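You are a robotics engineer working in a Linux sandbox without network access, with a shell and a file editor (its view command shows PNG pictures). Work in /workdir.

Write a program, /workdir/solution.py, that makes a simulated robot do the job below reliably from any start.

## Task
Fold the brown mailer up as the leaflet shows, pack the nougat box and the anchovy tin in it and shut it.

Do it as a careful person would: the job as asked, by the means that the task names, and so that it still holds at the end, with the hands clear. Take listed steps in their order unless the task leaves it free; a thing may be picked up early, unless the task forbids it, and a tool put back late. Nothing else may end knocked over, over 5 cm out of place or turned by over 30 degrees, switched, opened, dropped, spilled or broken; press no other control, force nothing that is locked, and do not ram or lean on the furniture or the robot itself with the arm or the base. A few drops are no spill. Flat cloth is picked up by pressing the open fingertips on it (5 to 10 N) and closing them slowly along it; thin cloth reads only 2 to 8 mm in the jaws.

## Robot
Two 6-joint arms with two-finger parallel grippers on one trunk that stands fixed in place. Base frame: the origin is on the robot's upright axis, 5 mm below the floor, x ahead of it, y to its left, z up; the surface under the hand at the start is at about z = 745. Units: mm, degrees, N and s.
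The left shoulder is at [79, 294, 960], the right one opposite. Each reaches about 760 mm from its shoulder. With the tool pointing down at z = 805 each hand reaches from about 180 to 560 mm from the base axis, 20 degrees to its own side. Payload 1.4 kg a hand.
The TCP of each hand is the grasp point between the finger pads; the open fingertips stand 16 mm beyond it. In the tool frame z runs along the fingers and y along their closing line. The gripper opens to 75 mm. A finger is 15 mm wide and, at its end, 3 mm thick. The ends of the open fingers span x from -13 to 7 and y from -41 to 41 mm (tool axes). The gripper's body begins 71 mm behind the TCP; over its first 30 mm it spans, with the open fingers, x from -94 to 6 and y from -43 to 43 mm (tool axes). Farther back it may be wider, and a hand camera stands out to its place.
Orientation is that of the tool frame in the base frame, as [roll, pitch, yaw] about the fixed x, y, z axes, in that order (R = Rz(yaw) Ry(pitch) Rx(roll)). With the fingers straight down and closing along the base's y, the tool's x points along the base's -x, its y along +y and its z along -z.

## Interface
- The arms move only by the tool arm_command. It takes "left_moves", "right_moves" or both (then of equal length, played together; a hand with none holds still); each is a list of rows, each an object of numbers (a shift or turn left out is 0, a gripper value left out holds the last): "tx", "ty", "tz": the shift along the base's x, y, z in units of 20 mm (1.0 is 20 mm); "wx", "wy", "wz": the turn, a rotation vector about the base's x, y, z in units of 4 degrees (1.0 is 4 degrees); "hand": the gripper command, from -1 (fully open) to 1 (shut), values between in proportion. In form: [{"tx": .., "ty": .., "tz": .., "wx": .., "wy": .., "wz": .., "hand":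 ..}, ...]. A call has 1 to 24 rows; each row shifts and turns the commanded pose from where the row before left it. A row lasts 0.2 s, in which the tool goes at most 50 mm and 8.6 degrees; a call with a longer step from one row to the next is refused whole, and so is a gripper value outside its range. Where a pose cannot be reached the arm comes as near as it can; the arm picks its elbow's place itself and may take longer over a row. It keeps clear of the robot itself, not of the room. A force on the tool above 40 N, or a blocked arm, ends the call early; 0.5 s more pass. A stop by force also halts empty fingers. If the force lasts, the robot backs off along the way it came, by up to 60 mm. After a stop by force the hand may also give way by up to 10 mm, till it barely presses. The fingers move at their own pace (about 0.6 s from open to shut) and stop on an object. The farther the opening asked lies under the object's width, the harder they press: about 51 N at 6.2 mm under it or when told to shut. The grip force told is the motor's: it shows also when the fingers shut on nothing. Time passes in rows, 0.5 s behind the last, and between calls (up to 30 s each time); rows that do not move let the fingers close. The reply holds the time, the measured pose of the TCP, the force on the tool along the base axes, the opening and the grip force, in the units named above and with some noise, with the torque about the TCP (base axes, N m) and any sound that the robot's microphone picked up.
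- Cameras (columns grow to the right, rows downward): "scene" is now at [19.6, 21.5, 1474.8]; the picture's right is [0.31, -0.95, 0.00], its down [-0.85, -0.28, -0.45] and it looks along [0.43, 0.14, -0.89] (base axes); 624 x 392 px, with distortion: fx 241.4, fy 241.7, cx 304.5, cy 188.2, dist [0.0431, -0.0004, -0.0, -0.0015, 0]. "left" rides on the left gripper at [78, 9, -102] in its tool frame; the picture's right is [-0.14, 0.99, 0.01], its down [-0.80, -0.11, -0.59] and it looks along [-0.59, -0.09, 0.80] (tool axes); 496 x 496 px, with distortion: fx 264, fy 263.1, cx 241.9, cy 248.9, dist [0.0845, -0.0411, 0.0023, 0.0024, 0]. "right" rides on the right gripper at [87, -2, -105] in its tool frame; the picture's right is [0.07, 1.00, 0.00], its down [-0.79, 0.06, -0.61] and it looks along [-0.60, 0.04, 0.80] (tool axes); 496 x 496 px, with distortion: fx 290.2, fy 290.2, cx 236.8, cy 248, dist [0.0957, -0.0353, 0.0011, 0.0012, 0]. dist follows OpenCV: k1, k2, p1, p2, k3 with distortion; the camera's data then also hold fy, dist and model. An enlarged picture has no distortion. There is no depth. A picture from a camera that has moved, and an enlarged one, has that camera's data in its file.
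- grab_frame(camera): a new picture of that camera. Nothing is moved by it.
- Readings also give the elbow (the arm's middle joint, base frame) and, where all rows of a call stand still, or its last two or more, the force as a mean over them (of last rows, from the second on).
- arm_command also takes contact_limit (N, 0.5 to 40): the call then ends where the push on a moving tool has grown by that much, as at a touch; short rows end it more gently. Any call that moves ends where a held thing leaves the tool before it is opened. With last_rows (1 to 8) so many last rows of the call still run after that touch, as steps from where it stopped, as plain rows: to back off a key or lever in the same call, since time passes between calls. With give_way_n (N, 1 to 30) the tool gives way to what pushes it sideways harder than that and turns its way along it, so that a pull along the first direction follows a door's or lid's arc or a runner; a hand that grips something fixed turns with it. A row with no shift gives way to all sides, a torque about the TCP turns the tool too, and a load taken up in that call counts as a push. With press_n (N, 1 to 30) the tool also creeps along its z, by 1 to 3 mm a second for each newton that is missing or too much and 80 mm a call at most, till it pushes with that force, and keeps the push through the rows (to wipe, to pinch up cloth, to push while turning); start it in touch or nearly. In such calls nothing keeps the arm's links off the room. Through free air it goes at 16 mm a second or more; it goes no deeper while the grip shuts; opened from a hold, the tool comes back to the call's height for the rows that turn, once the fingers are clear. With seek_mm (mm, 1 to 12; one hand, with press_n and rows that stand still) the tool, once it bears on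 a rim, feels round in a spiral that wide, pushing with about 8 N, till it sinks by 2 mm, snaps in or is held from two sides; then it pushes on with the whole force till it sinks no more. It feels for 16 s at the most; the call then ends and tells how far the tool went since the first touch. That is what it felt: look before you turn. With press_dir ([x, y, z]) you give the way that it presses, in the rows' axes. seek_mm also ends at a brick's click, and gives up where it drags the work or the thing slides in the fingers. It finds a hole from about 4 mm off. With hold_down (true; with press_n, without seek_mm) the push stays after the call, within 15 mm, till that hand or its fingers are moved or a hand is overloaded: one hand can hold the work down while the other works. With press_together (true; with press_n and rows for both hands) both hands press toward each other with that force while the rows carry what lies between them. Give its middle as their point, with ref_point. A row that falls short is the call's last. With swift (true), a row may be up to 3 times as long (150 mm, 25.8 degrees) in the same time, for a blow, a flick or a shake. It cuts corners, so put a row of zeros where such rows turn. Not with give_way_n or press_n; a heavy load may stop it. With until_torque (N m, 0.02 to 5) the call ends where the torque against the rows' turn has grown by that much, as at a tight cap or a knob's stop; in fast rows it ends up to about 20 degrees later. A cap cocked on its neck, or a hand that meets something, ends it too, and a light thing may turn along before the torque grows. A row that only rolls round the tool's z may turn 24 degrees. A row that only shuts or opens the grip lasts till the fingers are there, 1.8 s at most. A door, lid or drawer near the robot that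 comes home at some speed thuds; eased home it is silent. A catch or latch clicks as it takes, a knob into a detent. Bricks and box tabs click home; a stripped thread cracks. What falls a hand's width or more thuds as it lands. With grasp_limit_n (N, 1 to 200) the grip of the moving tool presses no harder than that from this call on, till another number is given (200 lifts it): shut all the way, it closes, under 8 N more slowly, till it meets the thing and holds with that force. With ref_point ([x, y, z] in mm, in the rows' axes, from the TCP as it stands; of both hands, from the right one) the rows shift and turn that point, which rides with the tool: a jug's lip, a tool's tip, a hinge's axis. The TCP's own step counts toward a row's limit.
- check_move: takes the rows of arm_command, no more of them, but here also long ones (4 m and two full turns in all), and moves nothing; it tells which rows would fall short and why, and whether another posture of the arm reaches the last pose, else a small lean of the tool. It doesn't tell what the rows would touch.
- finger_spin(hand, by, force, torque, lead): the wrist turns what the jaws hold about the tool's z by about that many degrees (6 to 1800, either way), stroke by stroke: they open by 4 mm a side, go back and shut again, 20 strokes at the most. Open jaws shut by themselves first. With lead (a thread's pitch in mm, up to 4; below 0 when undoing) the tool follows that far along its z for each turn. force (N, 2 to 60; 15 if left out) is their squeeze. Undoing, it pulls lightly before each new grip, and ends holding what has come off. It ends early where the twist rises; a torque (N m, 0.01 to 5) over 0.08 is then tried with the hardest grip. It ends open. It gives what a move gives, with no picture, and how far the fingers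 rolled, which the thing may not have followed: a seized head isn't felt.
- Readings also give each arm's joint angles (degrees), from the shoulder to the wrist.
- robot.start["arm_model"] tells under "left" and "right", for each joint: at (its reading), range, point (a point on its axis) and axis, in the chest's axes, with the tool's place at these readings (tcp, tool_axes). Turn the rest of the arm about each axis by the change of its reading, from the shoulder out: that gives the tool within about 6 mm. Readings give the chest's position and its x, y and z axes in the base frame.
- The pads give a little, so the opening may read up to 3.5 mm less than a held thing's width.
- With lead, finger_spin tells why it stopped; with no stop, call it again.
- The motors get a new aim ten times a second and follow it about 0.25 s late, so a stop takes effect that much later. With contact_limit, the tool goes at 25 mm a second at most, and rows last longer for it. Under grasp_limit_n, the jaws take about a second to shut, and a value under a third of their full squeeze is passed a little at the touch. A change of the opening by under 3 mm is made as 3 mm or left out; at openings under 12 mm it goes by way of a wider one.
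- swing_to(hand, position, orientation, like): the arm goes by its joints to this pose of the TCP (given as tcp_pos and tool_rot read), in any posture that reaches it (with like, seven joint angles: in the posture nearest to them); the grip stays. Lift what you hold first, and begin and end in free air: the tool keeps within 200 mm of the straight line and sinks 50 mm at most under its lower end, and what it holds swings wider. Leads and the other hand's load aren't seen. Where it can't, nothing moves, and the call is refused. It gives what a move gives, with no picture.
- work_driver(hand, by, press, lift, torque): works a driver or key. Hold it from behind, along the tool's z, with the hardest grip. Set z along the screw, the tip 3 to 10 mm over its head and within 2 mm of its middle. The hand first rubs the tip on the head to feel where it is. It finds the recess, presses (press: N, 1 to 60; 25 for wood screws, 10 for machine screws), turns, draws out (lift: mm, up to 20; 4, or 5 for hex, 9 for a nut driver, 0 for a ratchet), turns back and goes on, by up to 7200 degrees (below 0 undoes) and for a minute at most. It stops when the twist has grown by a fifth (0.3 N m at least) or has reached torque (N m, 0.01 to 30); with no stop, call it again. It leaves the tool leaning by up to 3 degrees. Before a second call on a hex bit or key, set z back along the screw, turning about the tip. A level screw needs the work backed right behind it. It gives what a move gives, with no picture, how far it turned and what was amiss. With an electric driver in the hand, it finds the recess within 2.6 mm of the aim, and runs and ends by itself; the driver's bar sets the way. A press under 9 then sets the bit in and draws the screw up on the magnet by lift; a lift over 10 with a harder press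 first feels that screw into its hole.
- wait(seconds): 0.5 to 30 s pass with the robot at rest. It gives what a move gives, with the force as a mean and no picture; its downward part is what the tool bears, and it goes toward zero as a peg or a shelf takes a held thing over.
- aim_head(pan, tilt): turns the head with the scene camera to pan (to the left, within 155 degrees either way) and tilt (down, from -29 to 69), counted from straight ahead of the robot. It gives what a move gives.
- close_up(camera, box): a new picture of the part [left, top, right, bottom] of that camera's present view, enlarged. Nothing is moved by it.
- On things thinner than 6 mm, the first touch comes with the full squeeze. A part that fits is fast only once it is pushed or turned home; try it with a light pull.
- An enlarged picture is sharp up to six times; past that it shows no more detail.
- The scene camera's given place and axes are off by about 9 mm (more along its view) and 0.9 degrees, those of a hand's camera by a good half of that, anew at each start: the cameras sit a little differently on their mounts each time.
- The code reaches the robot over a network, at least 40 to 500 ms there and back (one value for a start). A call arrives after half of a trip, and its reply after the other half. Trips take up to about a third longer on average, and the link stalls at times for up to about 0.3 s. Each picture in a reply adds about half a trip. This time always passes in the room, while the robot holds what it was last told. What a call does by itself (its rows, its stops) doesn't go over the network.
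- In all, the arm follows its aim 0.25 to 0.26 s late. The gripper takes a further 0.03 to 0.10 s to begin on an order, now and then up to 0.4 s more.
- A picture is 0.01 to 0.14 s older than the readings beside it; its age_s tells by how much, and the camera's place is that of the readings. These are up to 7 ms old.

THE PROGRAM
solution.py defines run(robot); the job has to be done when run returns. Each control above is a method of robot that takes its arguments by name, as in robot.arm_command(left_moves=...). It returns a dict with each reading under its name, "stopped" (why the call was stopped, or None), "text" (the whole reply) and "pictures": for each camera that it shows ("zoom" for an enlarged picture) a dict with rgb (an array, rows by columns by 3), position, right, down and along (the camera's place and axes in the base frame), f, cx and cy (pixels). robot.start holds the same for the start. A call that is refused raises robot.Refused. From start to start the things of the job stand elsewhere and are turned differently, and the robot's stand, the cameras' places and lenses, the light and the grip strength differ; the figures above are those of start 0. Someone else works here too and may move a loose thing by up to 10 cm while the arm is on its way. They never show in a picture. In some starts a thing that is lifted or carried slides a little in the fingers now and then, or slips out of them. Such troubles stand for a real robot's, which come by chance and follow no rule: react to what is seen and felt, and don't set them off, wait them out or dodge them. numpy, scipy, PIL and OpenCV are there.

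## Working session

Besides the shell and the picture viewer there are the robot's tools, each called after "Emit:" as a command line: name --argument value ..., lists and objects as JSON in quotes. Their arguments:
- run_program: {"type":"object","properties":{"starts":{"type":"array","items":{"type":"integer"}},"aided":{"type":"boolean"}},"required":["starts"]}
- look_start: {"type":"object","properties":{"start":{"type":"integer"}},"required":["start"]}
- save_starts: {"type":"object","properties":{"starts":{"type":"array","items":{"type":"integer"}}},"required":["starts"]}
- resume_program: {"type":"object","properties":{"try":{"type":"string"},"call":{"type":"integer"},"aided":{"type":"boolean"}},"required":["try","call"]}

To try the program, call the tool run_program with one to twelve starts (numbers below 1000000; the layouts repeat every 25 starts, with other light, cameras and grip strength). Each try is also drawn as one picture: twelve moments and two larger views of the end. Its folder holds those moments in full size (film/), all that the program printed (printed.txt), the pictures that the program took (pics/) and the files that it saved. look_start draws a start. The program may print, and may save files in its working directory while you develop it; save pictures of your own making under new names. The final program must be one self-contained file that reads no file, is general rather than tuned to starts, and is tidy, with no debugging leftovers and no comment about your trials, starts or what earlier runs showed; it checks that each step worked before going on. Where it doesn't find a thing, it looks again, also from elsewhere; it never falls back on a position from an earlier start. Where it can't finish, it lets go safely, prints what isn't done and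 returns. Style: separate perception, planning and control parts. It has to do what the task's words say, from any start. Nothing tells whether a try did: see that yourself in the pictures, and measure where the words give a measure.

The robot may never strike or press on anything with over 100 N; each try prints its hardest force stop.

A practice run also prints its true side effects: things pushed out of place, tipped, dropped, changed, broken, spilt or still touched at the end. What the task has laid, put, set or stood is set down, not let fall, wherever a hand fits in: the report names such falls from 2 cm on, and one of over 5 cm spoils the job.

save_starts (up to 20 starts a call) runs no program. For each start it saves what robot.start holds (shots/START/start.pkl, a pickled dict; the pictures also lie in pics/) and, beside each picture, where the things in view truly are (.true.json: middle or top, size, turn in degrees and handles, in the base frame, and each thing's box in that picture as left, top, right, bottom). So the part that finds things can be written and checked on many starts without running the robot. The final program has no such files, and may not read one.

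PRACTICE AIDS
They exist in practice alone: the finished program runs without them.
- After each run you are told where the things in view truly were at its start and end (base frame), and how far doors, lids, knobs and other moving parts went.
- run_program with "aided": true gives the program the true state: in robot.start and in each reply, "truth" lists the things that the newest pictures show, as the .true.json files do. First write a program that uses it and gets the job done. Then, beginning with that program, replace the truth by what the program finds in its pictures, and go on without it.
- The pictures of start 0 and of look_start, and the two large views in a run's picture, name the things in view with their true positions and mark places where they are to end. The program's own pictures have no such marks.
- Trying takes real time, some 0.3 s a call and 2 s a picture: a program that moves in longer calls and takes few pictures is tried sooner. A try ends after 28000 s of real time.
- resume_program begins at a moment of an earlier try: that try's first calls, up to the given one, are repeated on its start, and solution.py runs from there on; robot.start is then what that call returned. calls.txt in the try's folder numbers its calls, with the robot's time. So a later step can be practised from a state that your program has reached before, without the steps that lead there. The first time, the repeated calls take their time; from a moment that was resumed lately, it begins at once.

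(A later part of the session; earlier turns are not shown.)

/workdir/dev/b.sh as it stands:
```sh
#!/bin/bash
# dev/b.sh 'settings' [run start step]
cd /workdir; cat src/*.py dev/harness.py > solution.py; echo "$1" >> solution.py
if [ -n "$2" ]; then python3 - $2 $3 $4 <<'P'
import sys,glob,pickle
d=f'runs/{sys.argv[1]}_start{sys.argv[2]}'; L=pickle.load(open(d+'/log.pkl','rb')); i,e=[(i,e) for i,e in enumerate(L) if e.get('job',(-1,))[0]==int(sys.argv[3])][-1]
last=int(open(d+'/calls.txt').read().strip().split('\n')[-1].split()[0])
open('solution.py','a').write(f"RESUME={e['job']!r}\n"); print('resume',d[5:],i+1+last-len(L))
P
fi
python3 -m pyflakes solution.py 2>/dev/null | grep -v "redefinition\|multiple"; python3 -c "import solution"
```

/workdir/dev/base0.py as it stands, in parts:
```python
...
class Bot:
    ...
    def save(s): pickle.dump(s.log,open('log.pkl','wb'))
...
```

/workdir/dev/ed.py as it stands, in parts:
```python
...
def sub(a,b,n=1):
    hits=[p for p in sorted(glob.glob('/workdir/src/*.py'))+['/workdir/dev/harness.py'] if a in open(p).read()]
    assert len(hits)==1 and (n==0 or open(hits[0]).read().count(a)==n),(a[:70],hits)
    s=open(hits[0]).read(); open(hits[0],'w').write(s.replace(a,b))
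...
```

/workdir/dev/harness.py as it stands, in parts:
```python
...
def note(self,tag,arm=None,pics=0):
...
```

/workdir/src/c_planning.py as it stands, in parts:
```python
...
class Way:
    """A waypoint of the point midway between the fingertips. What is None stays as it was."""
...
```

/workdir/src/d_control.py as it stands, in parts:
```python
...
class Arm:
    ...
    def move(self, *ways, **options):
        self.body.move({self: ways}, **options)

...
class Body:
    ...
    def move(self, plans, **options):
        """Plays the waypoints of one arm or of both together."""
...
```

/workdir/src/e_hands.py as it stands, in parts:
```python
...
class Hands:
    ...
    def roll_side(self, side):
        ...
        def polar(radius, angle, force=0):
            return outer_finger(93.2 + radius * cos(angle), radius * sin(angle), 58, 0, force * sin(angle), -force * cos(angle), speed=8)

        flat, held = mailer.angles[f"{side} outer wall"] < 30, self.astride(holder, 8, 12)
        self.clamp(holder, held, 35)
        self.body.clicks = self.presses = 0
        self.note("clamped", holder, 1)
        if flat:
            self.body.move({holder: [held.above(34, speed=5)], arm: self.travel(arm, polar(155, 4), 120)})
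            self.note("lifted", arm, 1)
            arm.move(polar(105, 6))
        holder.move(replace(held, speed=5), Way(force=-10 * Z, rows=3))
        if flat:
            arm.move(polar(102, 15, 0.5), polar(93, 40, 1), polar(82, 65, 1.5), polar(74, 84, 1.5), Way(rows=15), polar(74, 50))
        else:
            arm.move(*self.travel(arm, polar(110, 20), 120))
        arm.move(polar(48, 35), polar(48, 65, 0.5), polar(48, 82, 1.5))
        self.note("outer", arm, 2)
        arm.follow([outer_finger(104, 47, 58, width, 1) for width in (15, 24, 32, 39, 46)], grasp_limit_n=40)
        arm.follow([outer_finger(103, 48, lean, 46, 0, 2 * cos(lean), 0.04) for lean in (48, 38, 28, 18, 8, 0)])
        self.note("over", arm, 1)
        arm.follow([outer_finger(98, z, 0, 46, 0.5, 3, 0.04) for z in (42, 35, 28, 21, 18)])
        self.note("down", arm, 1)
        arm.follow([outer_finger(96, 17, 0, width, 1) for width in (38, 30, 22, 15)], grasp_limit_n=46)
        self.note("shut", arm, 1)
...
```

```bash
cd /workdir; cat dev/harness.py; cat dev/lib.py; cat dev/o.sh dev/s.sh; python3 -c "
from PIL import Image
ims=[Image.open(f'runs/082_start4204/pics/{n}_zoom.png').convert('RGB') for n in (728,751,769,789)]
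print([i.size for i in ims])
ims=[i.resize((int(i.width*600/i.height),600)) for i in ims]
W=max(ims[0].width+ims[1].width,ims[2].width+ims[3].width)
m=Image.new('RGB',(W,1200))
m.paste(ims[0],(0,0));m.paste(ims[1],(ims[0].width,0));m.paste(ims[2],(0,600));m.paste(ims[3],(ims[2].width,600));m.save('dev/m.png')"
```

```text
import pickle, sys, time, traceback, zlib
np.set_printoptions(precision=1, suppress=True, linewidth=220)
PICS=True; UPTO=99; RESUME=None
class Tap:
    """logs all calls"""
    def __init__(s,robot): s.r=robot; s.start=robot.start; s.Refused=robot.Refused; s.log=[]; s.truth={}; s.last=robot.start; s.tag=None; s.dry=hasattr(type(robot),'put'); s.step=0; s.shown={}
    def __getattr__(s,n):
        def f(**k):
            r=getattr(s.r,n)(**k); e={a:b for a,b in r.items() if a!='pictures'}; e['call']=n; e['kw']=k; e['step']=s.step
            if 'left_tcp_pos' in r: s.last=r
            if n in('grab_frame','close_up'):
                s.truth={t['name'].replace('brown mailer ','').replace(' flap',''):t for t in r.get('truth',[]) or []}
                p=dict(r['pictures']['zoom' if n=='close_up' else k['camera']]); p['cam']=k['camera']; p['tag']=f"{len(s.log)+1}{k['camera'][0]}_{s.tag or ''}"; e['pic']=p; e['state']={a:b for a,b in s.last.items() if a not in('pictures','text','truth')}
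            if n=='arm_command':
                odd=[l for l in r['text'].split('\n') if l and not l.startswith(('time_s','left_','right_','chest','head','left joints','right joints','stops so far'))]
                if odd: print('NOTE',len(s.log)+1,re.sub(r'\(the readings.*?\)|; the commanded pose.*?one|, approached as far as the arm can','',str(odd))[:130],[f.name for f in traceback.extract_stack() if f.name not in('f','call','move','follow','<lambda>')][-2:])
            s.log.append(e); return r
        return f
def short(k): return ''.join(w[0] for w in k.split())
def tidy(s): print(' '.join(s.replace('[ ','[').replace('[ ','[').split()))
def note(self,tag,arm=None,pics=0):
    t=self.body.robot; s=f'. {tag} #{len(t.log)+1} t{t.last["time_s"]:.0f}'
    h,g=arm.here,arm.goal; s+=f' {arm.hand[0]} e{(h.p-g.p).round().astype(int)} F{arm.load[:3].round().astype(int)} w{arm.opening}'
    if pics and PICS:
        T={}
        for c in [arm.hand] if pics==1 else SIDE: t.tag=tag; t.grab_frame(camera=c); T.update(t.truth)
        t.tag=None; m=T.get('brown mailer')
        if m: s+=' | %d %d %d'%(*m['centre'][:2],m['yaw'])+(f" tilt{m['tilt']}" if m['tilt'] else '')
        new={k:v['now'] for k,v in sorted(T.items()) if 'now' in v and abs(v['now']-t.shown.get(k,0))>=1.5}; t.shown.update(new)
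        s+=' '+' '.join(f"{short(k)}={v:.0f}" for k,v in new.items())
    tidy(s)
Hands.note=note
Hands.trace=lambda s,x: print(x,end='' if x.endswith('\n') else ' ') if x.endswith('\n') else None
def seen(j,M,q,pic):
    t=j.body.robot; T=t.truth; t.log[-1]['fit']=dict(vars(M)); t.log[-1]['mount']=j.eyes.mount.copy(); t.log[-1]['guesses']=(dict(vars(j.hands.mailer)),dict(vars(j.mailer)),set(j.locked)); t.log[-1]['pic']['tag']+='look'
    s=f'LOOK #{len(t.log)} t{t.last["time_s"]:.0f} q{q:.2f} {M.centre[0]:.0f} {M.centre[1]:.0f} {M.yaw:.0f}'; m=T.get('brown mailer')
    if m: s+=' (%+.0f %+.0f %+.0f %+.0f)'%(*(M.centre-m['centre']),wrap(M.yaw-m['yaw']))+(f" tilt{m['tilt']}" if m['tilt'] else '')
    for n in CREASES:
        off=n in T and abs(M.angles[n]-T[n]['now'])
        if abs(M.angles[n]-j.mailer.angles[n])>(1 if n in('front wall','back wall') else 4) or off>8 and n not in j.locked: s+=f' {short(n)}={M.angles[n]:.0f}'+(f"({T[n]['now']:.0f})" if off>1.5 else '')
    tidy(s)
def saw(j,a,b,grasp=None,worth=0):
    t=j.body.robot; m=t.truth.get(a.name); t.log[-1]['pic']['tag']+='saw'
    tidy(f"SAW #{len(t.log)} {a.name[:3]} {a.foot} {a.yaw:.0f} -> {b and ((b.foot-a.foot)[:2].round(1).tolist(),round(wrap(b.yaw-a.yaw,180)))} c{find_packet.contrast:.2f} true {m and (m['centre'],m['yaw'],m['tilt'])} "+(f"{grasp.hand} p{grasp.pitch} {np.round(grasp.yaws)} w{worth:.0f}" if grasp else ''))
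Job.seen=seen; Job.saw=saw
def plain(o):
    if type(o).__name__ in('ArmModel','Mailer','Packet','Table','Stations','Grid','View'): return ('@',type(o).__name__,plain(vars(o)))
    if isinstance(o,dict): return {k:plain(v) for k,v in o.items()}
    if isinstance(o,(list,tuple)): return [plain(v) for v in o]
    return o.copy() if isinstance(o,(np.ndarray,set)) else o
def revive(o):
    if isinstance(o,tuple): c=globals()[o[1]]; x=c.__new__(c); x.__dict__.update(revive(o[2])); return x
    if isinstance(o,dict): return {k:revive(v) for k,v in o.items()}
    return [revive(v) for v in o] if isinstance(o,list) else o
def parts(j): return dict(job=j,body=j.body,eyes=j.eyes,hands=j.hands,**j.body.arms)
def snapshot(j):
    if j.eyes.frame: j.eyes.frame.rgb=np.zeros(j.eyes.frame.rgb.shape,'u1')
    return zlib.compress(pickle.dumps({n:plain({k:v for k,v in vars(o).items() if k not in('body','eyes','hands','left','right','robot','readings','arms')}) for n,o in parts(j).items()}))
def go(j):
    t=j.body.robot; first=0
    if RESUME:
        first,blob=RESUME
        for n,d in pickle.loads(zlib.decompress(blob)).items(): vars(parts(j)[n]).update(revive(d))
    for i,(name,step) in list(enumerate(j.steps()))[first:UPTO]:
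        if t.log: t.wait(seconds=.5); t.log[-1]['job']=(i,snapshot(j))
        t.step=i; print(f'== {i} {name} #{len(t.log)} t{t.last["time_s"]:.0f} cpu{time.process_time():.0f}',flush=True); step()
    t.wait(seconds=.5); t.log[-1]['job']=(i+1,snapshot(j)); print('DONE')
def run(robot):
    so=sys.stdout; sys.stdout=open('out.txt','w'); t=Tap(robot)
    try: go(Job(t))
    except Exception: print("EXC",repr(sys.exc_info()[1]),[f"{f.name}:{f.lineno}" for f in traceback.extract_tb(sys.exc_info()[2])[2:]])
    finally:
        sys.stdout.close(); sys.stdout=so
        for e in t.log:
            if 'pic' in e: e['pic']['rgb']=cv2.imencode('.jpg',np.asarray(e['pic']['rgb']),[cv2.IMWRITE_JPEG_QUALITY,96 if 'fit' in e or e['step']<2 or 'saw' in e['pic']['tag'] else 75,cv2.IMWRITE_JPEG_SAMPLING_FACTOR,cv2.IMWRITE_JPEG_SAMPLING_FACTOR_444])[1]
        pickle.dump(t.log,open('log.pkl','wb'))
def stop_at(tag):
    def n(self,t,*a):
        note(self,t,*a)
        if t==tag: raise SystemError
    Hands.note=n
import sys,glob,pickle,time,os
sys.path.insert(0,'/workdir/dev'); from mont import mont
for _f in sorted(glob.glob('/workdir/src/*.py')): exec(compile(open(_f).read(),_f,'exec'))
np.set_printoptions(precision=1, suppress=True, linewidth=220)
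def load(d):
    L=pickle.load(open(d+'/log.pkl','rb'))
    for e in L:
        if 'pic' in e and e['pic']['rgb'].ndim<3: e['pic']['rgb']=cv2.imdecode(e['pic']['rgb'],1)
    return L
def logs(r): return {int(d.split('start')[-1]):load(d) for d in sorted(glob.glob(f'/workdir/runs/{r}*'))}
def log(r,s): return load(f'/workdir/runs/{int(r):03d}_start{s}')
def revive(o):
    if isinstance(o,tuple): c=globals()[o[1]]; x=c.__new__(c); x.__dict__.update(revive(o[2])); return x
    if isinstance(o,dict): return {k:revive(v) for k,v in o.items()}
    return [revive(v) for v in o] if isinstance(o,list) else o
def state(L,k=-1):
    import zlib
    return revive(pickle.loads(zlib.decompress([e for e in L if 'job' in e][k]['job'][1])))
def pics(L): return {e['pic']['tag']:e for e in L if 'pic' in e}
def truth(L):
    T={}
    for e in L:
        for t in e.get('truth') or []: T[t['name'].replace('brown mailer ','').replace(' flap','')]=t
    return T
def true_mailer(T,old=None,z=None):
    m=T['brown mailer']; M=Mailer(vec(*m['centre'][:2],z or (m['centre'][2]+sum(m['foot_top_z']))/3),m['yaw'],dict(old.angles) if old else dict.fromkeys(CREASES,0.))
    for n in CREASES:
        if n in T: M.angles[n]=T[n]['now']
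    return M
def draw(pic,M,k=1):
    im=cv2.resize(np.uint8(pic.view.rgb.clip(0,255)),None,fx=k,fy=k,interpolation=cv2.INTER_CUBIC); e=pic.edges(M); s=pic.support(e)
    for u,f,o,w in zip(e.pixel,e.fluted,e.outer,s): cv2.circle(im,tuple(np.int32(((u+.5)*k-.5)*16).tolist()),16,(255,0,0) if w<.5 else (0,255,255) if f else (0,255,0) if o else (255,255,255),-1,shift=4)
    return im
def short(k): return ''.join(w[0] for w in k.split())
def jq(e,h): return inverse(h,vec(*e[h+'_tcp_pos']),Rotation.from_euler('xyz',e[h+'_tool_rot'],degrees=True).as_matrix())
def show(L,I,h):
    for i in I:
        e=L[i-1]
        if h+'_tcp_pos' in e: q=jq(e,h); print(i,e['call'][:5],e['time_s'],vec(*e[h+'_tcp_pos']).round(),q.round(),'F',e[h+'_ft_force'],'w',e[h+'_grip_width'],e[h+'_grip_force'],'motor',hand_bulges(h,q)[0].round(),e.get('heard') or '')
def path(L,I,h):
    S=state(L); m=S[h]['model']
    for i in I:
        e=L[i-1]; M=Mailer(**[x for x in L[:i] if 'fit' in x][-1]['fit'])
        if h+'_tcp_pos' in e: print(i,((m.pose(jq(e,h))[0]-M.centre)@M.axes).round(),(vec(*e[h+'_ft_force'])@M.axes).round(),end=' | ')
    print()
#!/bin/bash
# dev/o.sh run : short digest
for d in /workdir/runs/$1_*; do echo "## ${d##*start} $(grep -c LOOK $d/out.txt) looks; $(grep '^==' $d/out.txt | awk '{printf "%s:%s ", $2, $(NF-1)}')"; grep -E '^(EXC|DONE|TROUBLE|NOTE)' $d/out.txt | grep -v 'heard: click' | cut -c1-170 | head -${2:-8}; done
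#!/bin/bash
# dev/s.sh run start firststep laststep [regex]
sed -n "/^== $3 /,/^== $(($4+1)) /p" /workdir/runs/$1_start$2/out.txt | grep -E "${5:-.}" | cut -c1-${W:-170} | head -${N:-60}
[(624, 388), (624, 388), (624, 388), (624, 388)]
```

View /workdir/dev/m.png

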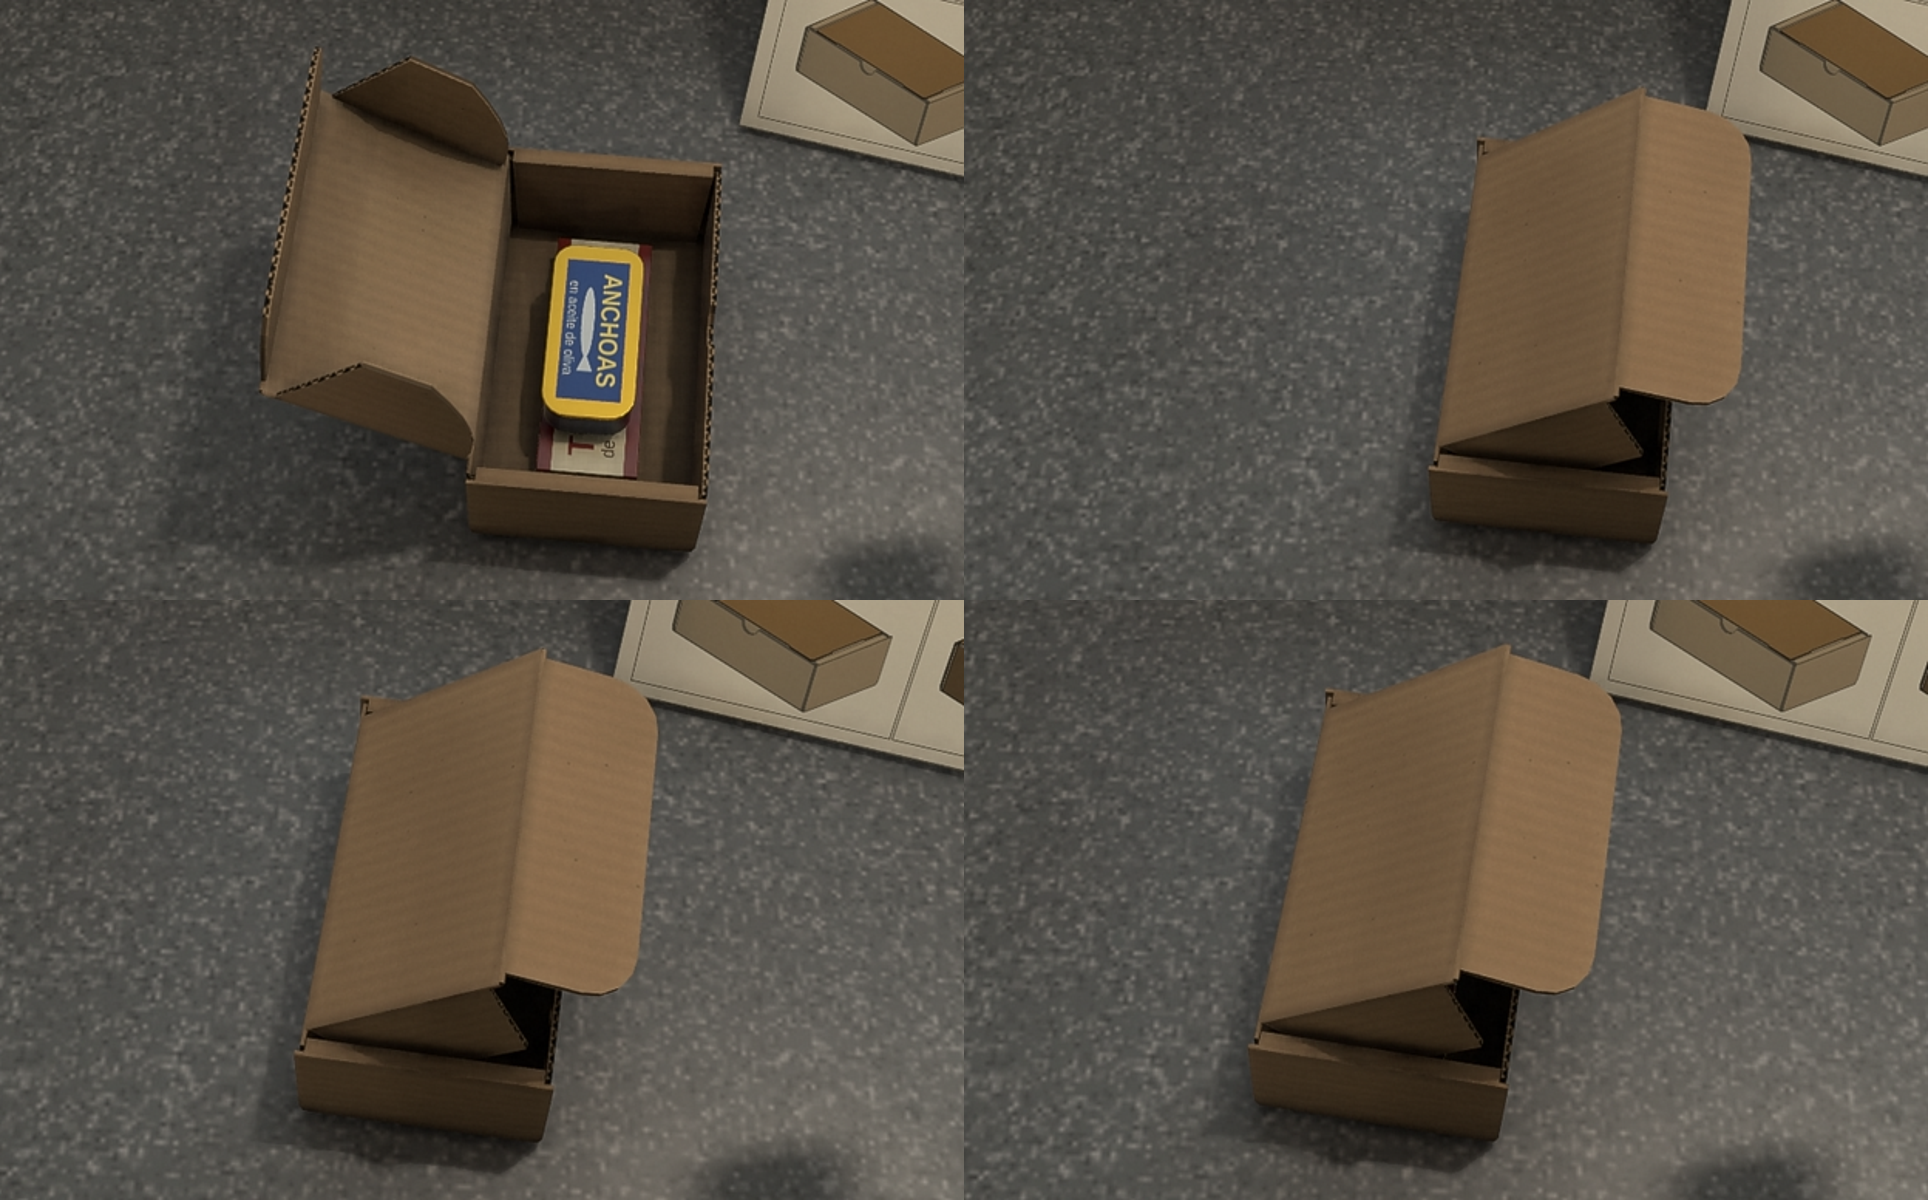

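View /workdir/runs/082_start4713/film.png

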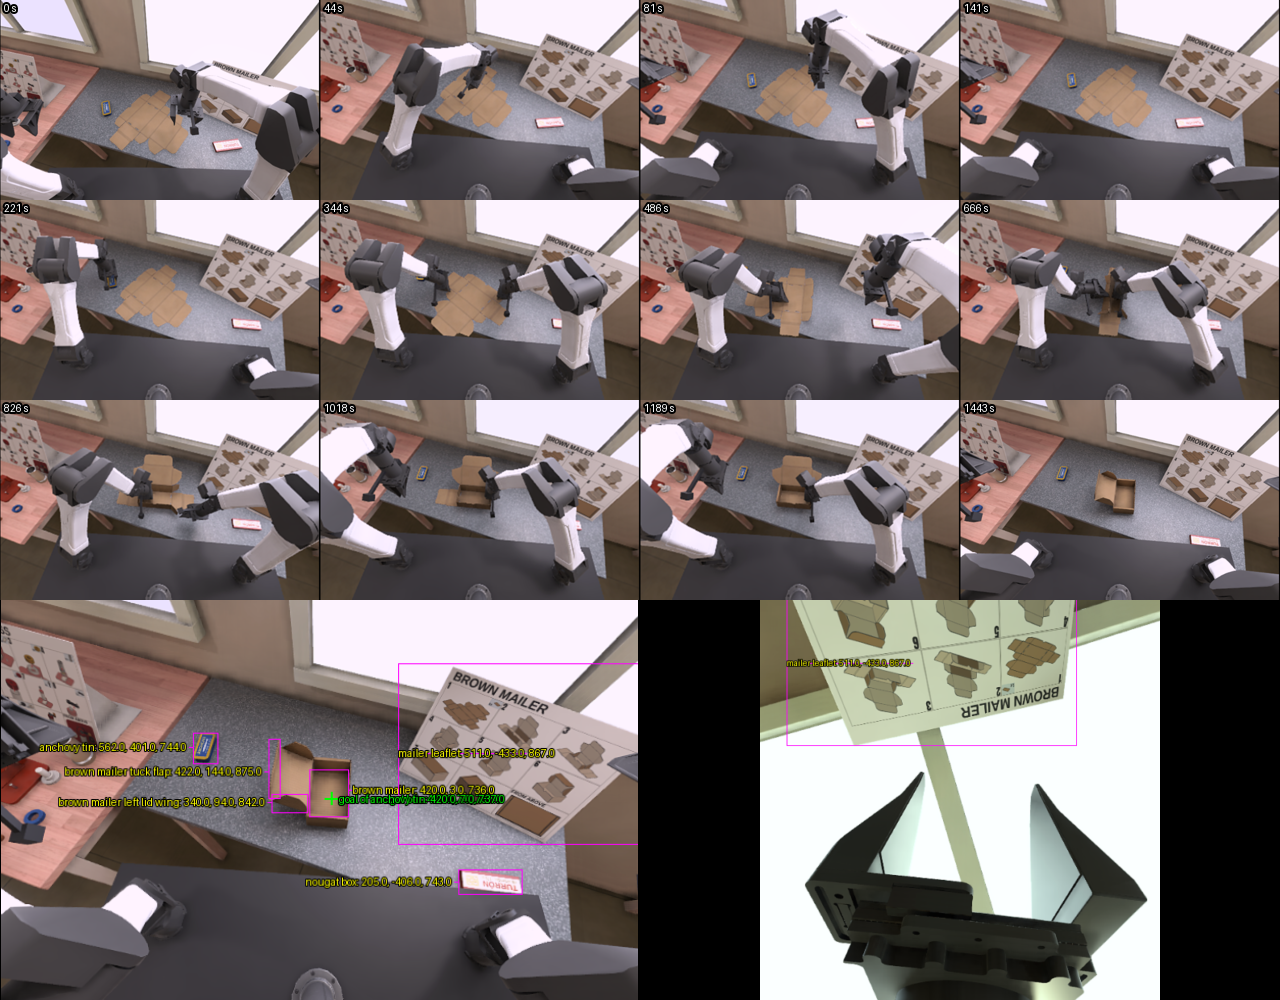

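View /workdir/runs/082_start4919/film.png

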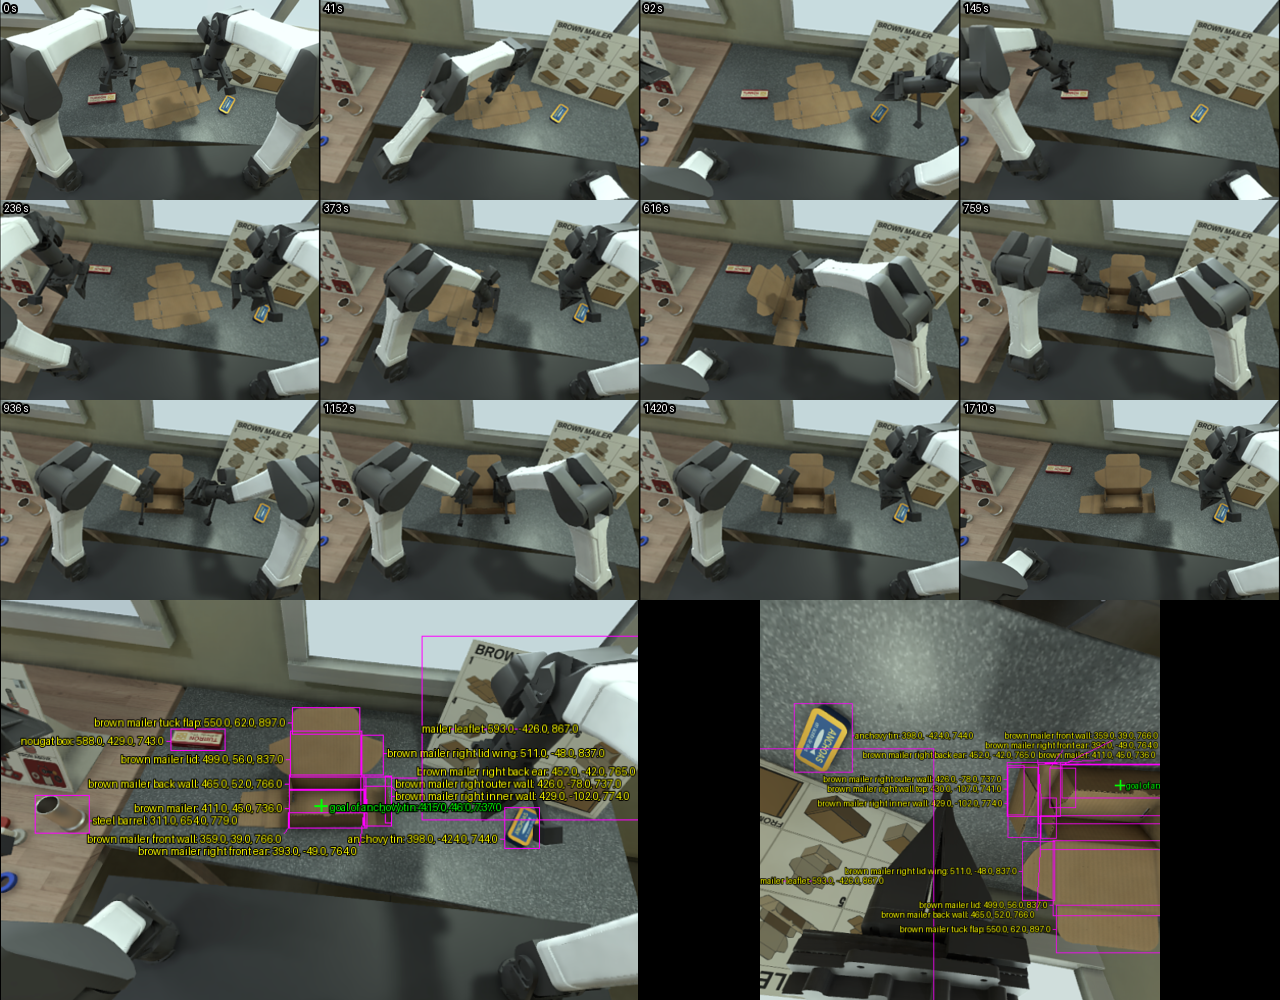

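```bash
cd /workdir; tail -22 runs/082_start4713/calls.txt | cut -c1-200; ls runs/082_start4713/pics | grep png | tail -8; grep -v "s arm_command$\|s wait$\|s grab_frame$" runs/082_start4919/calls.txt | tail -32 | cut -c1-200;  ls runs/082_start4919/pics | grep png | tail -22 | tr '\n' ' '
```

```text
649 1382.1 s arm_command
650 1386.5 s arm_command
651 1387.6 s swing_to
652 1391.2 s arm_command
653 1391.5 s close_up
654 1393.2 s arm_command
655 1397.6 s arm_command
656 1401.3 s arm_command
657 1405.7 s arm_command
658 1406.8 s swing_to
659 1410.4 s arm_command
660 1410.7 s close_up
661 1412.7 s arm_command
662 1417.1 s arm_command
663 1420.9 s arm_command
664 1425.3 s arm_command
665 1426.5 s swing_to
666 1430.2 s arm_command
667 1430.5 s close_up
668 1434.7 s arm_command
669 1439.4 s arm_command
670 1443.2 s arm_command
675_zoom.png
688_zoom.png
692_right.png
699_zoom.png
706_zoom.png
713_zoom.png
721_zoom.png
728_zoom.png
86 132.9 s close_up
89 136.0 s close_up
92 138.3 s close_up
117 191.4 s close_up
119 195.8 s close_up
142 240.0 s close_up
144 244.3 s close_up
164 275.7 s close_up
181 304.8 s swing_to
185 316.4 s swing_to
187 320.1 s close_up
213 358.4 s close_up
233 418.3 s close_up
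264 471.0 s close_up
283 528.8 s close_up
309 593.2 s swing_to
313 604.7 s swing_to
315 608.3 s close_up
348 664.5 s close_up
357 692.5 s close_up
417 781.0 s close_up
477 870.4 s close_up
484 896.5 s close_up
526 999.5 s close_up
567 1100.5 s close_up
607 1194.4 s close_up
648 1293.5 s close_up
687 1389.0 s close_up
694 1410.2 s close_up
735 1504.2 s close_up
775 1602.9 s close_up
816 1699.2 s close_up
173_zoom.png 195_zoom.png 221_zoom.png 249_zoom.png 272_zoom.png 305_zoom.png 326_zoom.png 360_zoom.png 395_zoom.png 405_zoom.png 467_zoom.png 529_zoom.png 537_zoom.png 581_zoom.png 624_zoom.png 665_zoom.png 708_zoom.png 748_zoom.png 755_zoom.png 798_zoom.png 839_zoom.png 881_zoom.png 
```

```bash
cd /workdir; cat > dev/pm.py <<'E'
import sys
from PIL import Image, ImageDraw
# pm.py run start cols width names...
run,start,cols,w=sys.argv[1],sys.argv[2],int(sys.argv[3]),int(sys.argv[4])
import glob
ims=[]
for n in sys.argv[5:]:
    f=glob.glob(f'/workdir/runs/{run}_start{start}/pics/{n}_*.png')[0]
    i=Image.open(f).convert('RGB'); i=i.resize((w,int(i.height*w/i.width))); ImageDraw.Draw(i).text((3,3),n,fill=(255,255,0)); ims.append(i)
h=max(i.height for i in ims); m=Image.new('RGB',(w*cols,h*((len(ims)+cols-1)//cols)))
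for k,i in enumerate(ims): m.paste(i,(k%cols*w,k//cols*h))
m.save('/workdir/dev/m.png')
E
python3 dev/pm.py 082 4919 3 624 395 405 467 529 537 581 624 665 708 748 755 881
```

```text
(no output)
```

View /workdir/dev/m.png

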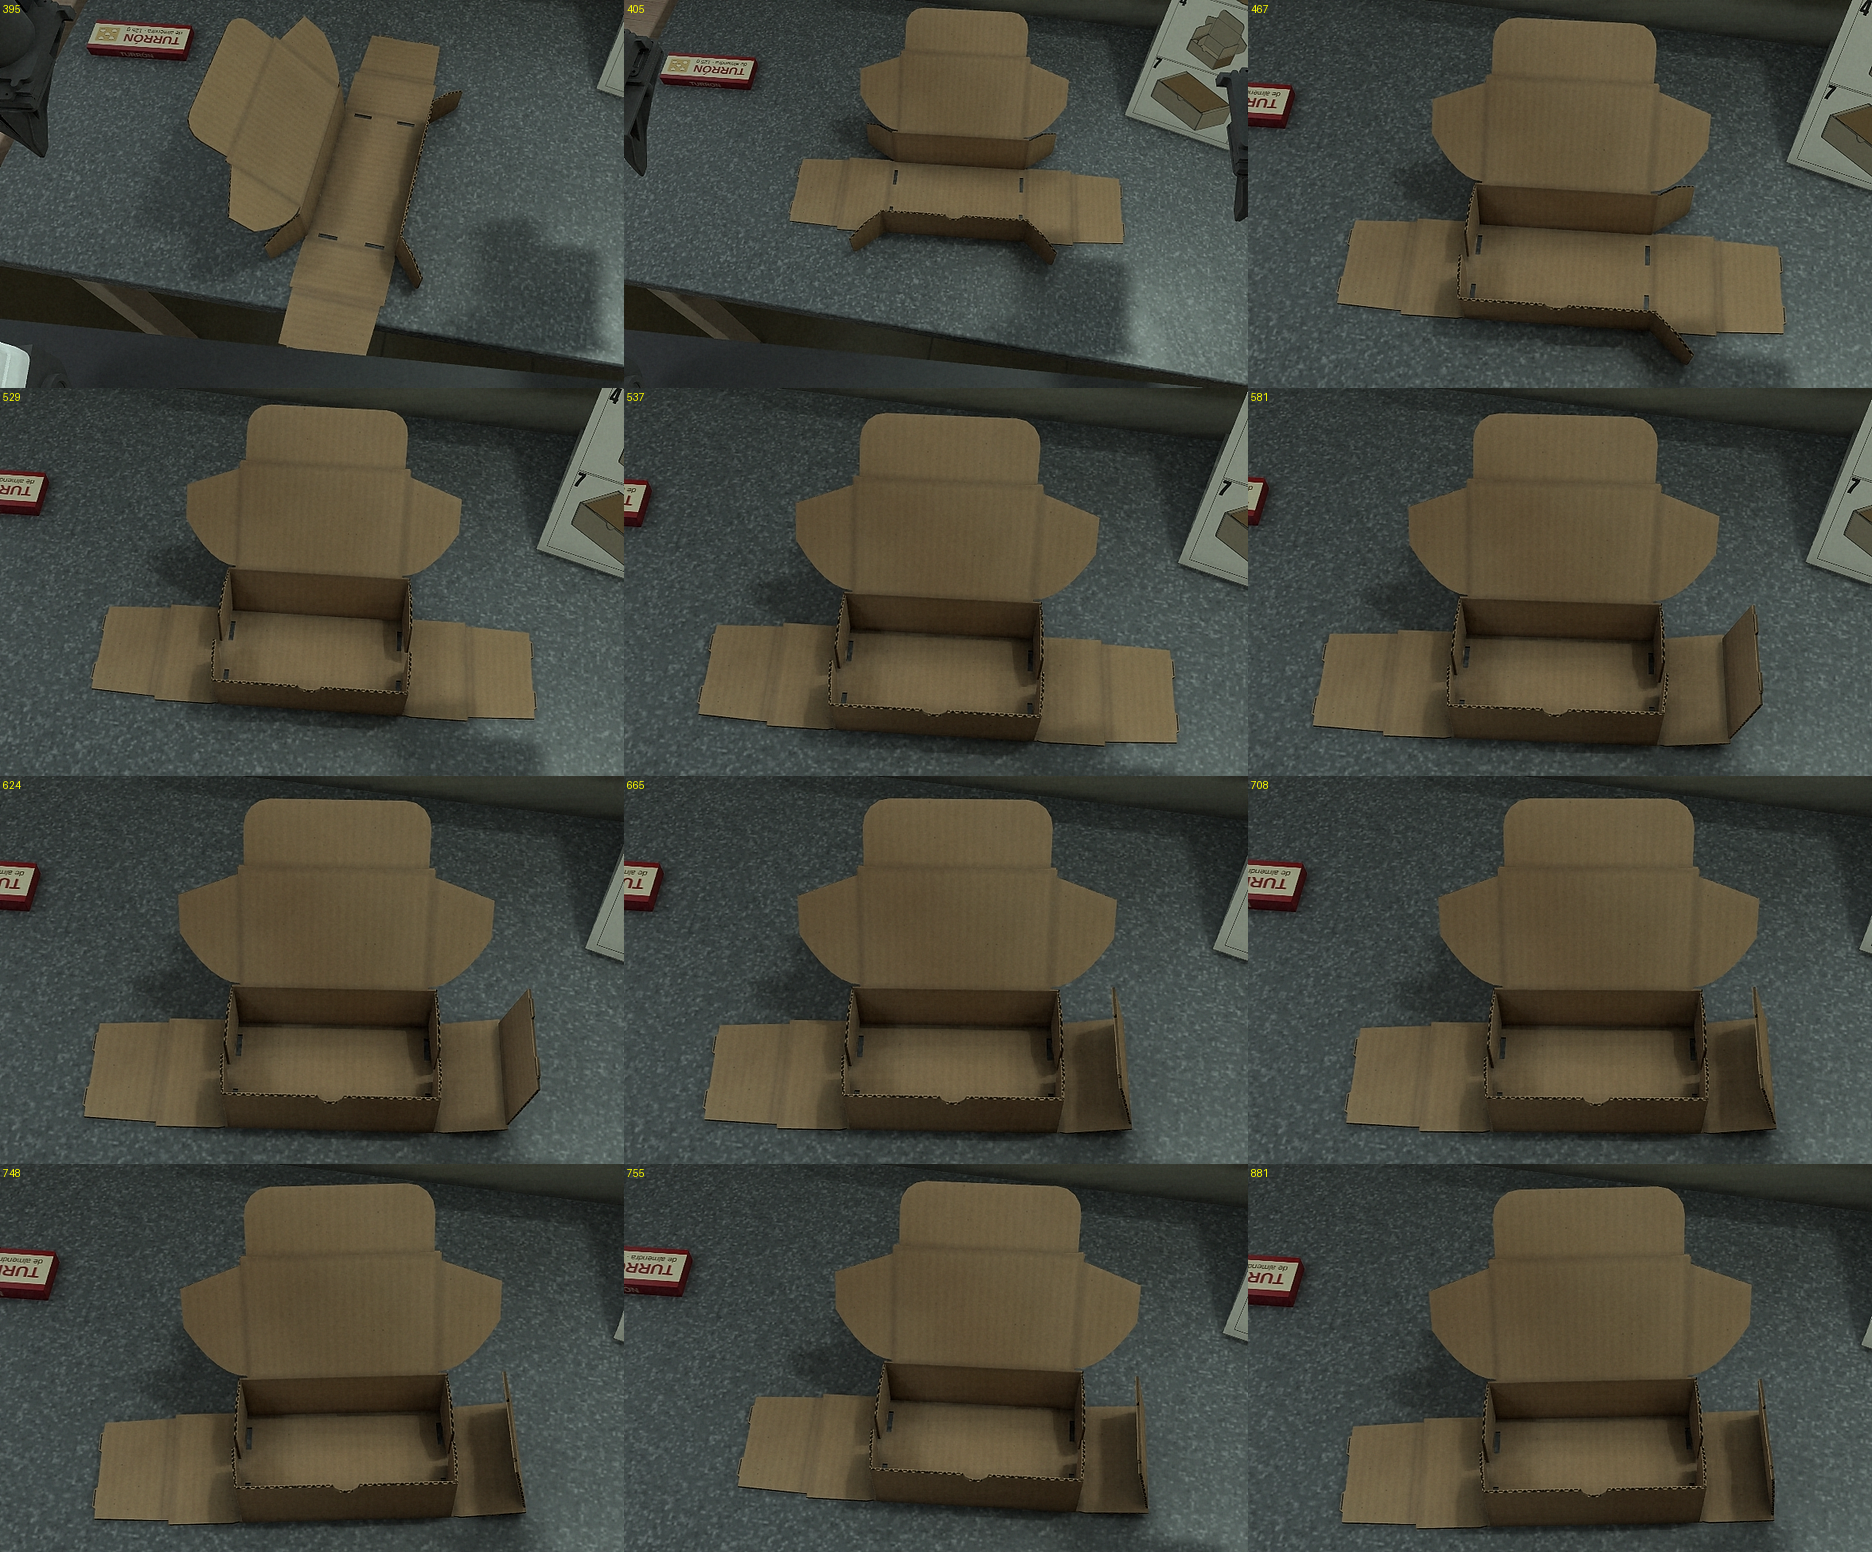

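```bash
cd /workdir; cp -r src bak/v8; python3 - <<'E'
exec(open('/workdir/dev/ed.py').read())
sub('''        holder.move(replace(held, speed=5), Way(force=-10 * Z, rows=3))
        if flat:
            arm.move(polar(102, 15, 0.5), polar(93, 40, 1), polar(82, 65, 1.5), polar(74, 84, 1.5), Way(rows=15), polar(74, 50))
''','''        holder.move(replace(held, speed=5), Way(force=-10 * Z, rows=3))
        if flat:
            self.note("under", arm, 2)
            arm.move(polar(102, 15, 0.5), polar(93, 40, 1), polar(82, 65, 1.5), polar(74, 84, 1.5), Way(rows=15), polar(74, 50))
            self.note("raised", arm, 2)
''')
E
cat dev/ed.py; dev/b.sh 'PICS=True'; cat src/a_geometry.py | sed -n 1,200p
```

```text
import glob
def sub(a,b,n=1):
    hits=[p for p in sorted(glob.glob('/workdir/src/*.py'))+['/workdir/dev/harness.py'] if a in open(p).read()]
    assert len(hits)==1 and (n==0 or open(hits[0]).read().count(a)==n),(a[:70],hits)
    s=open(hits[0]).read(); open(hits[0],'w').write(s.replace(a,b))
def fn(file,head,new):
    """replaces a def/class that begins with head"""
    p=glob.glob(f'/workdir/src/{file}*')[0]; L=open(p).read().split('\n'); I=[i for i,l in enumerate(L) if l.lstrip().startswith(head)]; assert len(I)==1,(head,I)
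    i=I[0]; ind=len(L[i])-len(L[i].lstrip()); j=i+1
    while j<len(L) and (not L[j].strip() or len(L[j])-len(L[j].lstrip())>ind): j+=1
    if new:
        while not L[j-1].strip(): j-=1
    open(p,'w').write('\n'.join(L[:i]+(new.strip('\n').split('\n') if new else [])+L[j:]))
"""Folds the brown mailer, packs the nougat box and the anchovy tin in it and shuts it.

Lengths are in mm, angles in degrees, forces in N and torques in N m.
The parts are: geometry and models, perception, planning, control, and the job itself.
"""
import re
from contextlib import suppress
from dataclasses import dataclass, field, replace
from itertools import product

import cv2
import numpy as np
from scipy import ndimage
from scipy.optimize import least_squares
from scipy.spatial import cKDTree
from scipy.spatial.transform import Rotation

# ======================================================================================
# Geometry and models
# ======================================================================================

X, Y, Z = np.eye(3)
DOWN = np.diag([-1.0, 1.0, -1.0])
SIDE = {"left": 1, "right": -1}
OTHER = {"left": "right", "right": "left"}


def vec(*values):
    return np.array(values, float)


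def unit(v):
    return np.asarray(v, float) / np.linalg.norm(v)


def sin(angle):
    return np.sin(np.radians(angle))


def cos(angle):
    return np.cos(np.radians(angle))


def atan2(y, x):
    return np.degrees(np.arctan2(y, x))


def wrap(angle, period=360):
    return (angle + period / 2) % period - period / 2


def heading(angle):
    return vec(cos(angle), sin(angle), 0)


def rot(vector):
    """The rotation matrix of a rotation vector."""
    return cv2.Rodrigues(np.radians(np.asarray(vector, float)))[0]


def rotvec(matrix):
    return np.degrees(Rotation.from_matrix(matrix).as_rotvec())


def rectangle(length, width):
    return np.array([(x * length / 2, y * width / 2, 0) for x, y in ((1, 1), (-1, 1), (-1, -1), (1, -1))])


def points_along(corners):
    return np.linspace(corners, np.roll(corners, -1, 0), 3, endpoint=False, axis=1).reshape(-1, 3)


def tool_frame(along, closing):
    """The tool's axes for fingers that point along one direction and close along another."""
    return np.column_stack([np.cross(closing, along), closing, along])


# --- The arm: yaw, shoulder, elbow, wrist pitch, wrist swing, roll.

JOINT_LOW = vec(-140, -88, 20, -88, -88, -118)
JOINT_HIGH = vec(140, 118, 175, 88, 88, 118)
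JOINT_STIFFNESS = vec(80, 80, 80, 10, 10, 10)  # N m per radian
JOINT_FRICTION = vec(0.36, 1.2, 0.85, 0.65, 0.65, 0.53)  # how far a joint trails its command
JOINT_SAG = vec(0, 0.2, 0.2, 0, 0, 0)
LINK_FLEX = vec(0.5, 0.45, 0.6, -0.35)  # how far the middle joints give under the arm's weight, unseen by the motors
FINGERTIP = vec(0, 0, 16)  # from the TCP, in tool axes


def shoulder(hand):
    return vec(60, 300 * SIDE[hand], 960)


def arm_chain(hand, q):
    """The TCP's place and axes, and each joint's place and axis."""
    links = ((Z, 0, vec(20, 0, 0)), (Y, 0, vec(0, 0, 264)), (Y, -90, vec(245, 0, 60)),
             (Y, -90, vec(0, 0, -74)), (X, 0, vec(0, 0, 0)), (Z, 0, vec(-44, 0, -166.3)))
    p, R, joints = shoulder(hand), np.eye(3), []
    for angle, (axis, zero, link) in zip(q, links):
        joints.append((p, R @ axis))
        R = R @ rot(axis * (angle + zero))
        p = p + R @ link
    return p, R @ DOWN, joints


def forward(hand, q):
    return arm_chain(hand, q)[:2]


def inverse(hand, p, R):
    """The joint angles for a pose of the TCP."""
    wrist = p - R @ vec(44, 0, 166.3) - shoulder(hand)
    yaw = atan2(wrist[1], wrist[0])
    back = rot(-yaw * Z)
    m = back @ R @ DOWN
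    pitch, roll = atan2(m[0, 2], m[2, 2]), atan2(m[1, 0], m[1, 1])
    swing = atan2(-m[1, 2], np.hypot(m[1, 0], m[1, 1]))
    out, _, up = back @ wrist + rot(pitch * Y) @ vec(0, 0, 74) - vec(20, 0, 0)
    upper, fore = 264, np.hypot(245, 60)
    bend = np.degrees(np.arccos(np.clip((out**2 + up**2 - upper**2 - fore**2) / (2 * upper * fore), -1, 1)))
    lift = atan2(out, up) - atan2(fore * sin(bend), upper + fore * cos(bend))
    elbow = bend + atan2(60, 245)
    return vec(yaw, lift, elbow, pitch + 180 - lift - elbow, swing, roll)


def jacobian(hand, q):
    """Its transpose turns a force and torque at the fingertips into joint torques."""
    p, R, joints = arm_chain(hand, q)
    tip = p + R @ FINGERTIP
    return np.array([np.r_[np.cross(axis, tip - at) / 1000, axis] for at, axis in joints]).T


def hand_bulges(hand, q):
    """The middles of balls, about 35 mm in radius, round the wrist's motor and the corners of the gripper's body."""
    p, R, joints = arm_chain(hand, q)
    wrist, swing_axis = joints[4]
    return np.vstack([wrist + 75 * swing_axis, p + vec((-65, -35, -70), (-65, 35, -70), (70, 0, -114)) @ R.T])


def clear_of_trunk(hand, p, R):
    """Whether the wrist and the hand's camera keep off the platform and the column that carry the arm."""
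    wrist, camera = p + vec((-44, 0, -166), (75, 0, -111)) @ R.T
    gaps = [np.linalg.norm(np.maximum(vec(x, abs(y), z) - (162, 430, 848), 0)) for x, y, z in (wrist, camera)]
    return gaps[0] > 58 and gaps[1] > 42 and np.linalg.norm((camera - shoulder(hand))[:2]) > 80


@dataclass
class ArmModel:
    """Where the fingertips truly are for given motor readings."""
    hand: str
    offsets: np.ndarray = field(default_factory=lambda: np.zeros(6))
    shift: np.ndarray = field(default_factory=lambda: np.zeros(3))
    flex: np.ndarray = field(default_factory=lambda: np.zeros(4))  # beyond the usual
    mount: np.ndarray = field(default_factory=lambda: np.zeros(6))  # of the hand's camera

    def joint_error(self, q):
        pitch = q[1] + q[2] + q[3]
        wrist = sin(pitch) * (74 + 90 * cos(q[4]))
        fore = 479 * sin(q[1] + q[2] - 13.8) + wrist
        weight = vec((792 * sin(q[1]) + fore) / 1000, fore / 500, wrist / 160, cos(pitch) * sin(q[4]))
        return self.offsets + np.r_[0, (LINK_FLEX + self.flex) * weight, 0]

    def pose(self, q):
        p, R = forward(self.hand, q + self.joint_error(q))
        return p + self.shift + R @ FINGERTIP, R

    def joints(self, p, R, margin=1.5):
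        """The readings that put the fingertips there, or None if that is out of reach."""
        tcp = p - self.shift - R @ FINGERTIP
        true = inverse(self.hand, tcp, R)
        q = true - self.offsets
        for _ in range(2):
            q = true - self.joint_error(q)
        within = np.all(q > JOINT_LOW + margin) and np.all(q < JOINT_HIGH - margin) and clear_of_trunk(self.hand, tcp - 3 * margin * X, R)
        return q if within and np.linalg.norm(self.pose(q)[0] - p) < 1 else None


# --- The mailer. In the flat blank x runs along the box and y toward the lid.

CARD = 3.0


@dataclass
class Panel:
    parent: str
    crease: np.ndarray  # a point on the crease that joins it to its parent
    outward: np.ndarray
    outline: np.ndarray

    def __post_init__(self):
        self.axis = np.cross(self.outward, Z)


def mailer_panels():
    def panel(parent, crease, outward, outline, mirror=(1, 1)):
        flip = vec(*mirror, 1)
        points = np.array([(x, y, 0.0) for x, y in outline]) * flip
        return Panel(parent, vec(*crease, 0) * flip, outward * flip, points[::mirror[0] * mirror[1]])

    def both_x(half):
        return half + [(-x, y) for x, y in reversed(half) if x]
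```

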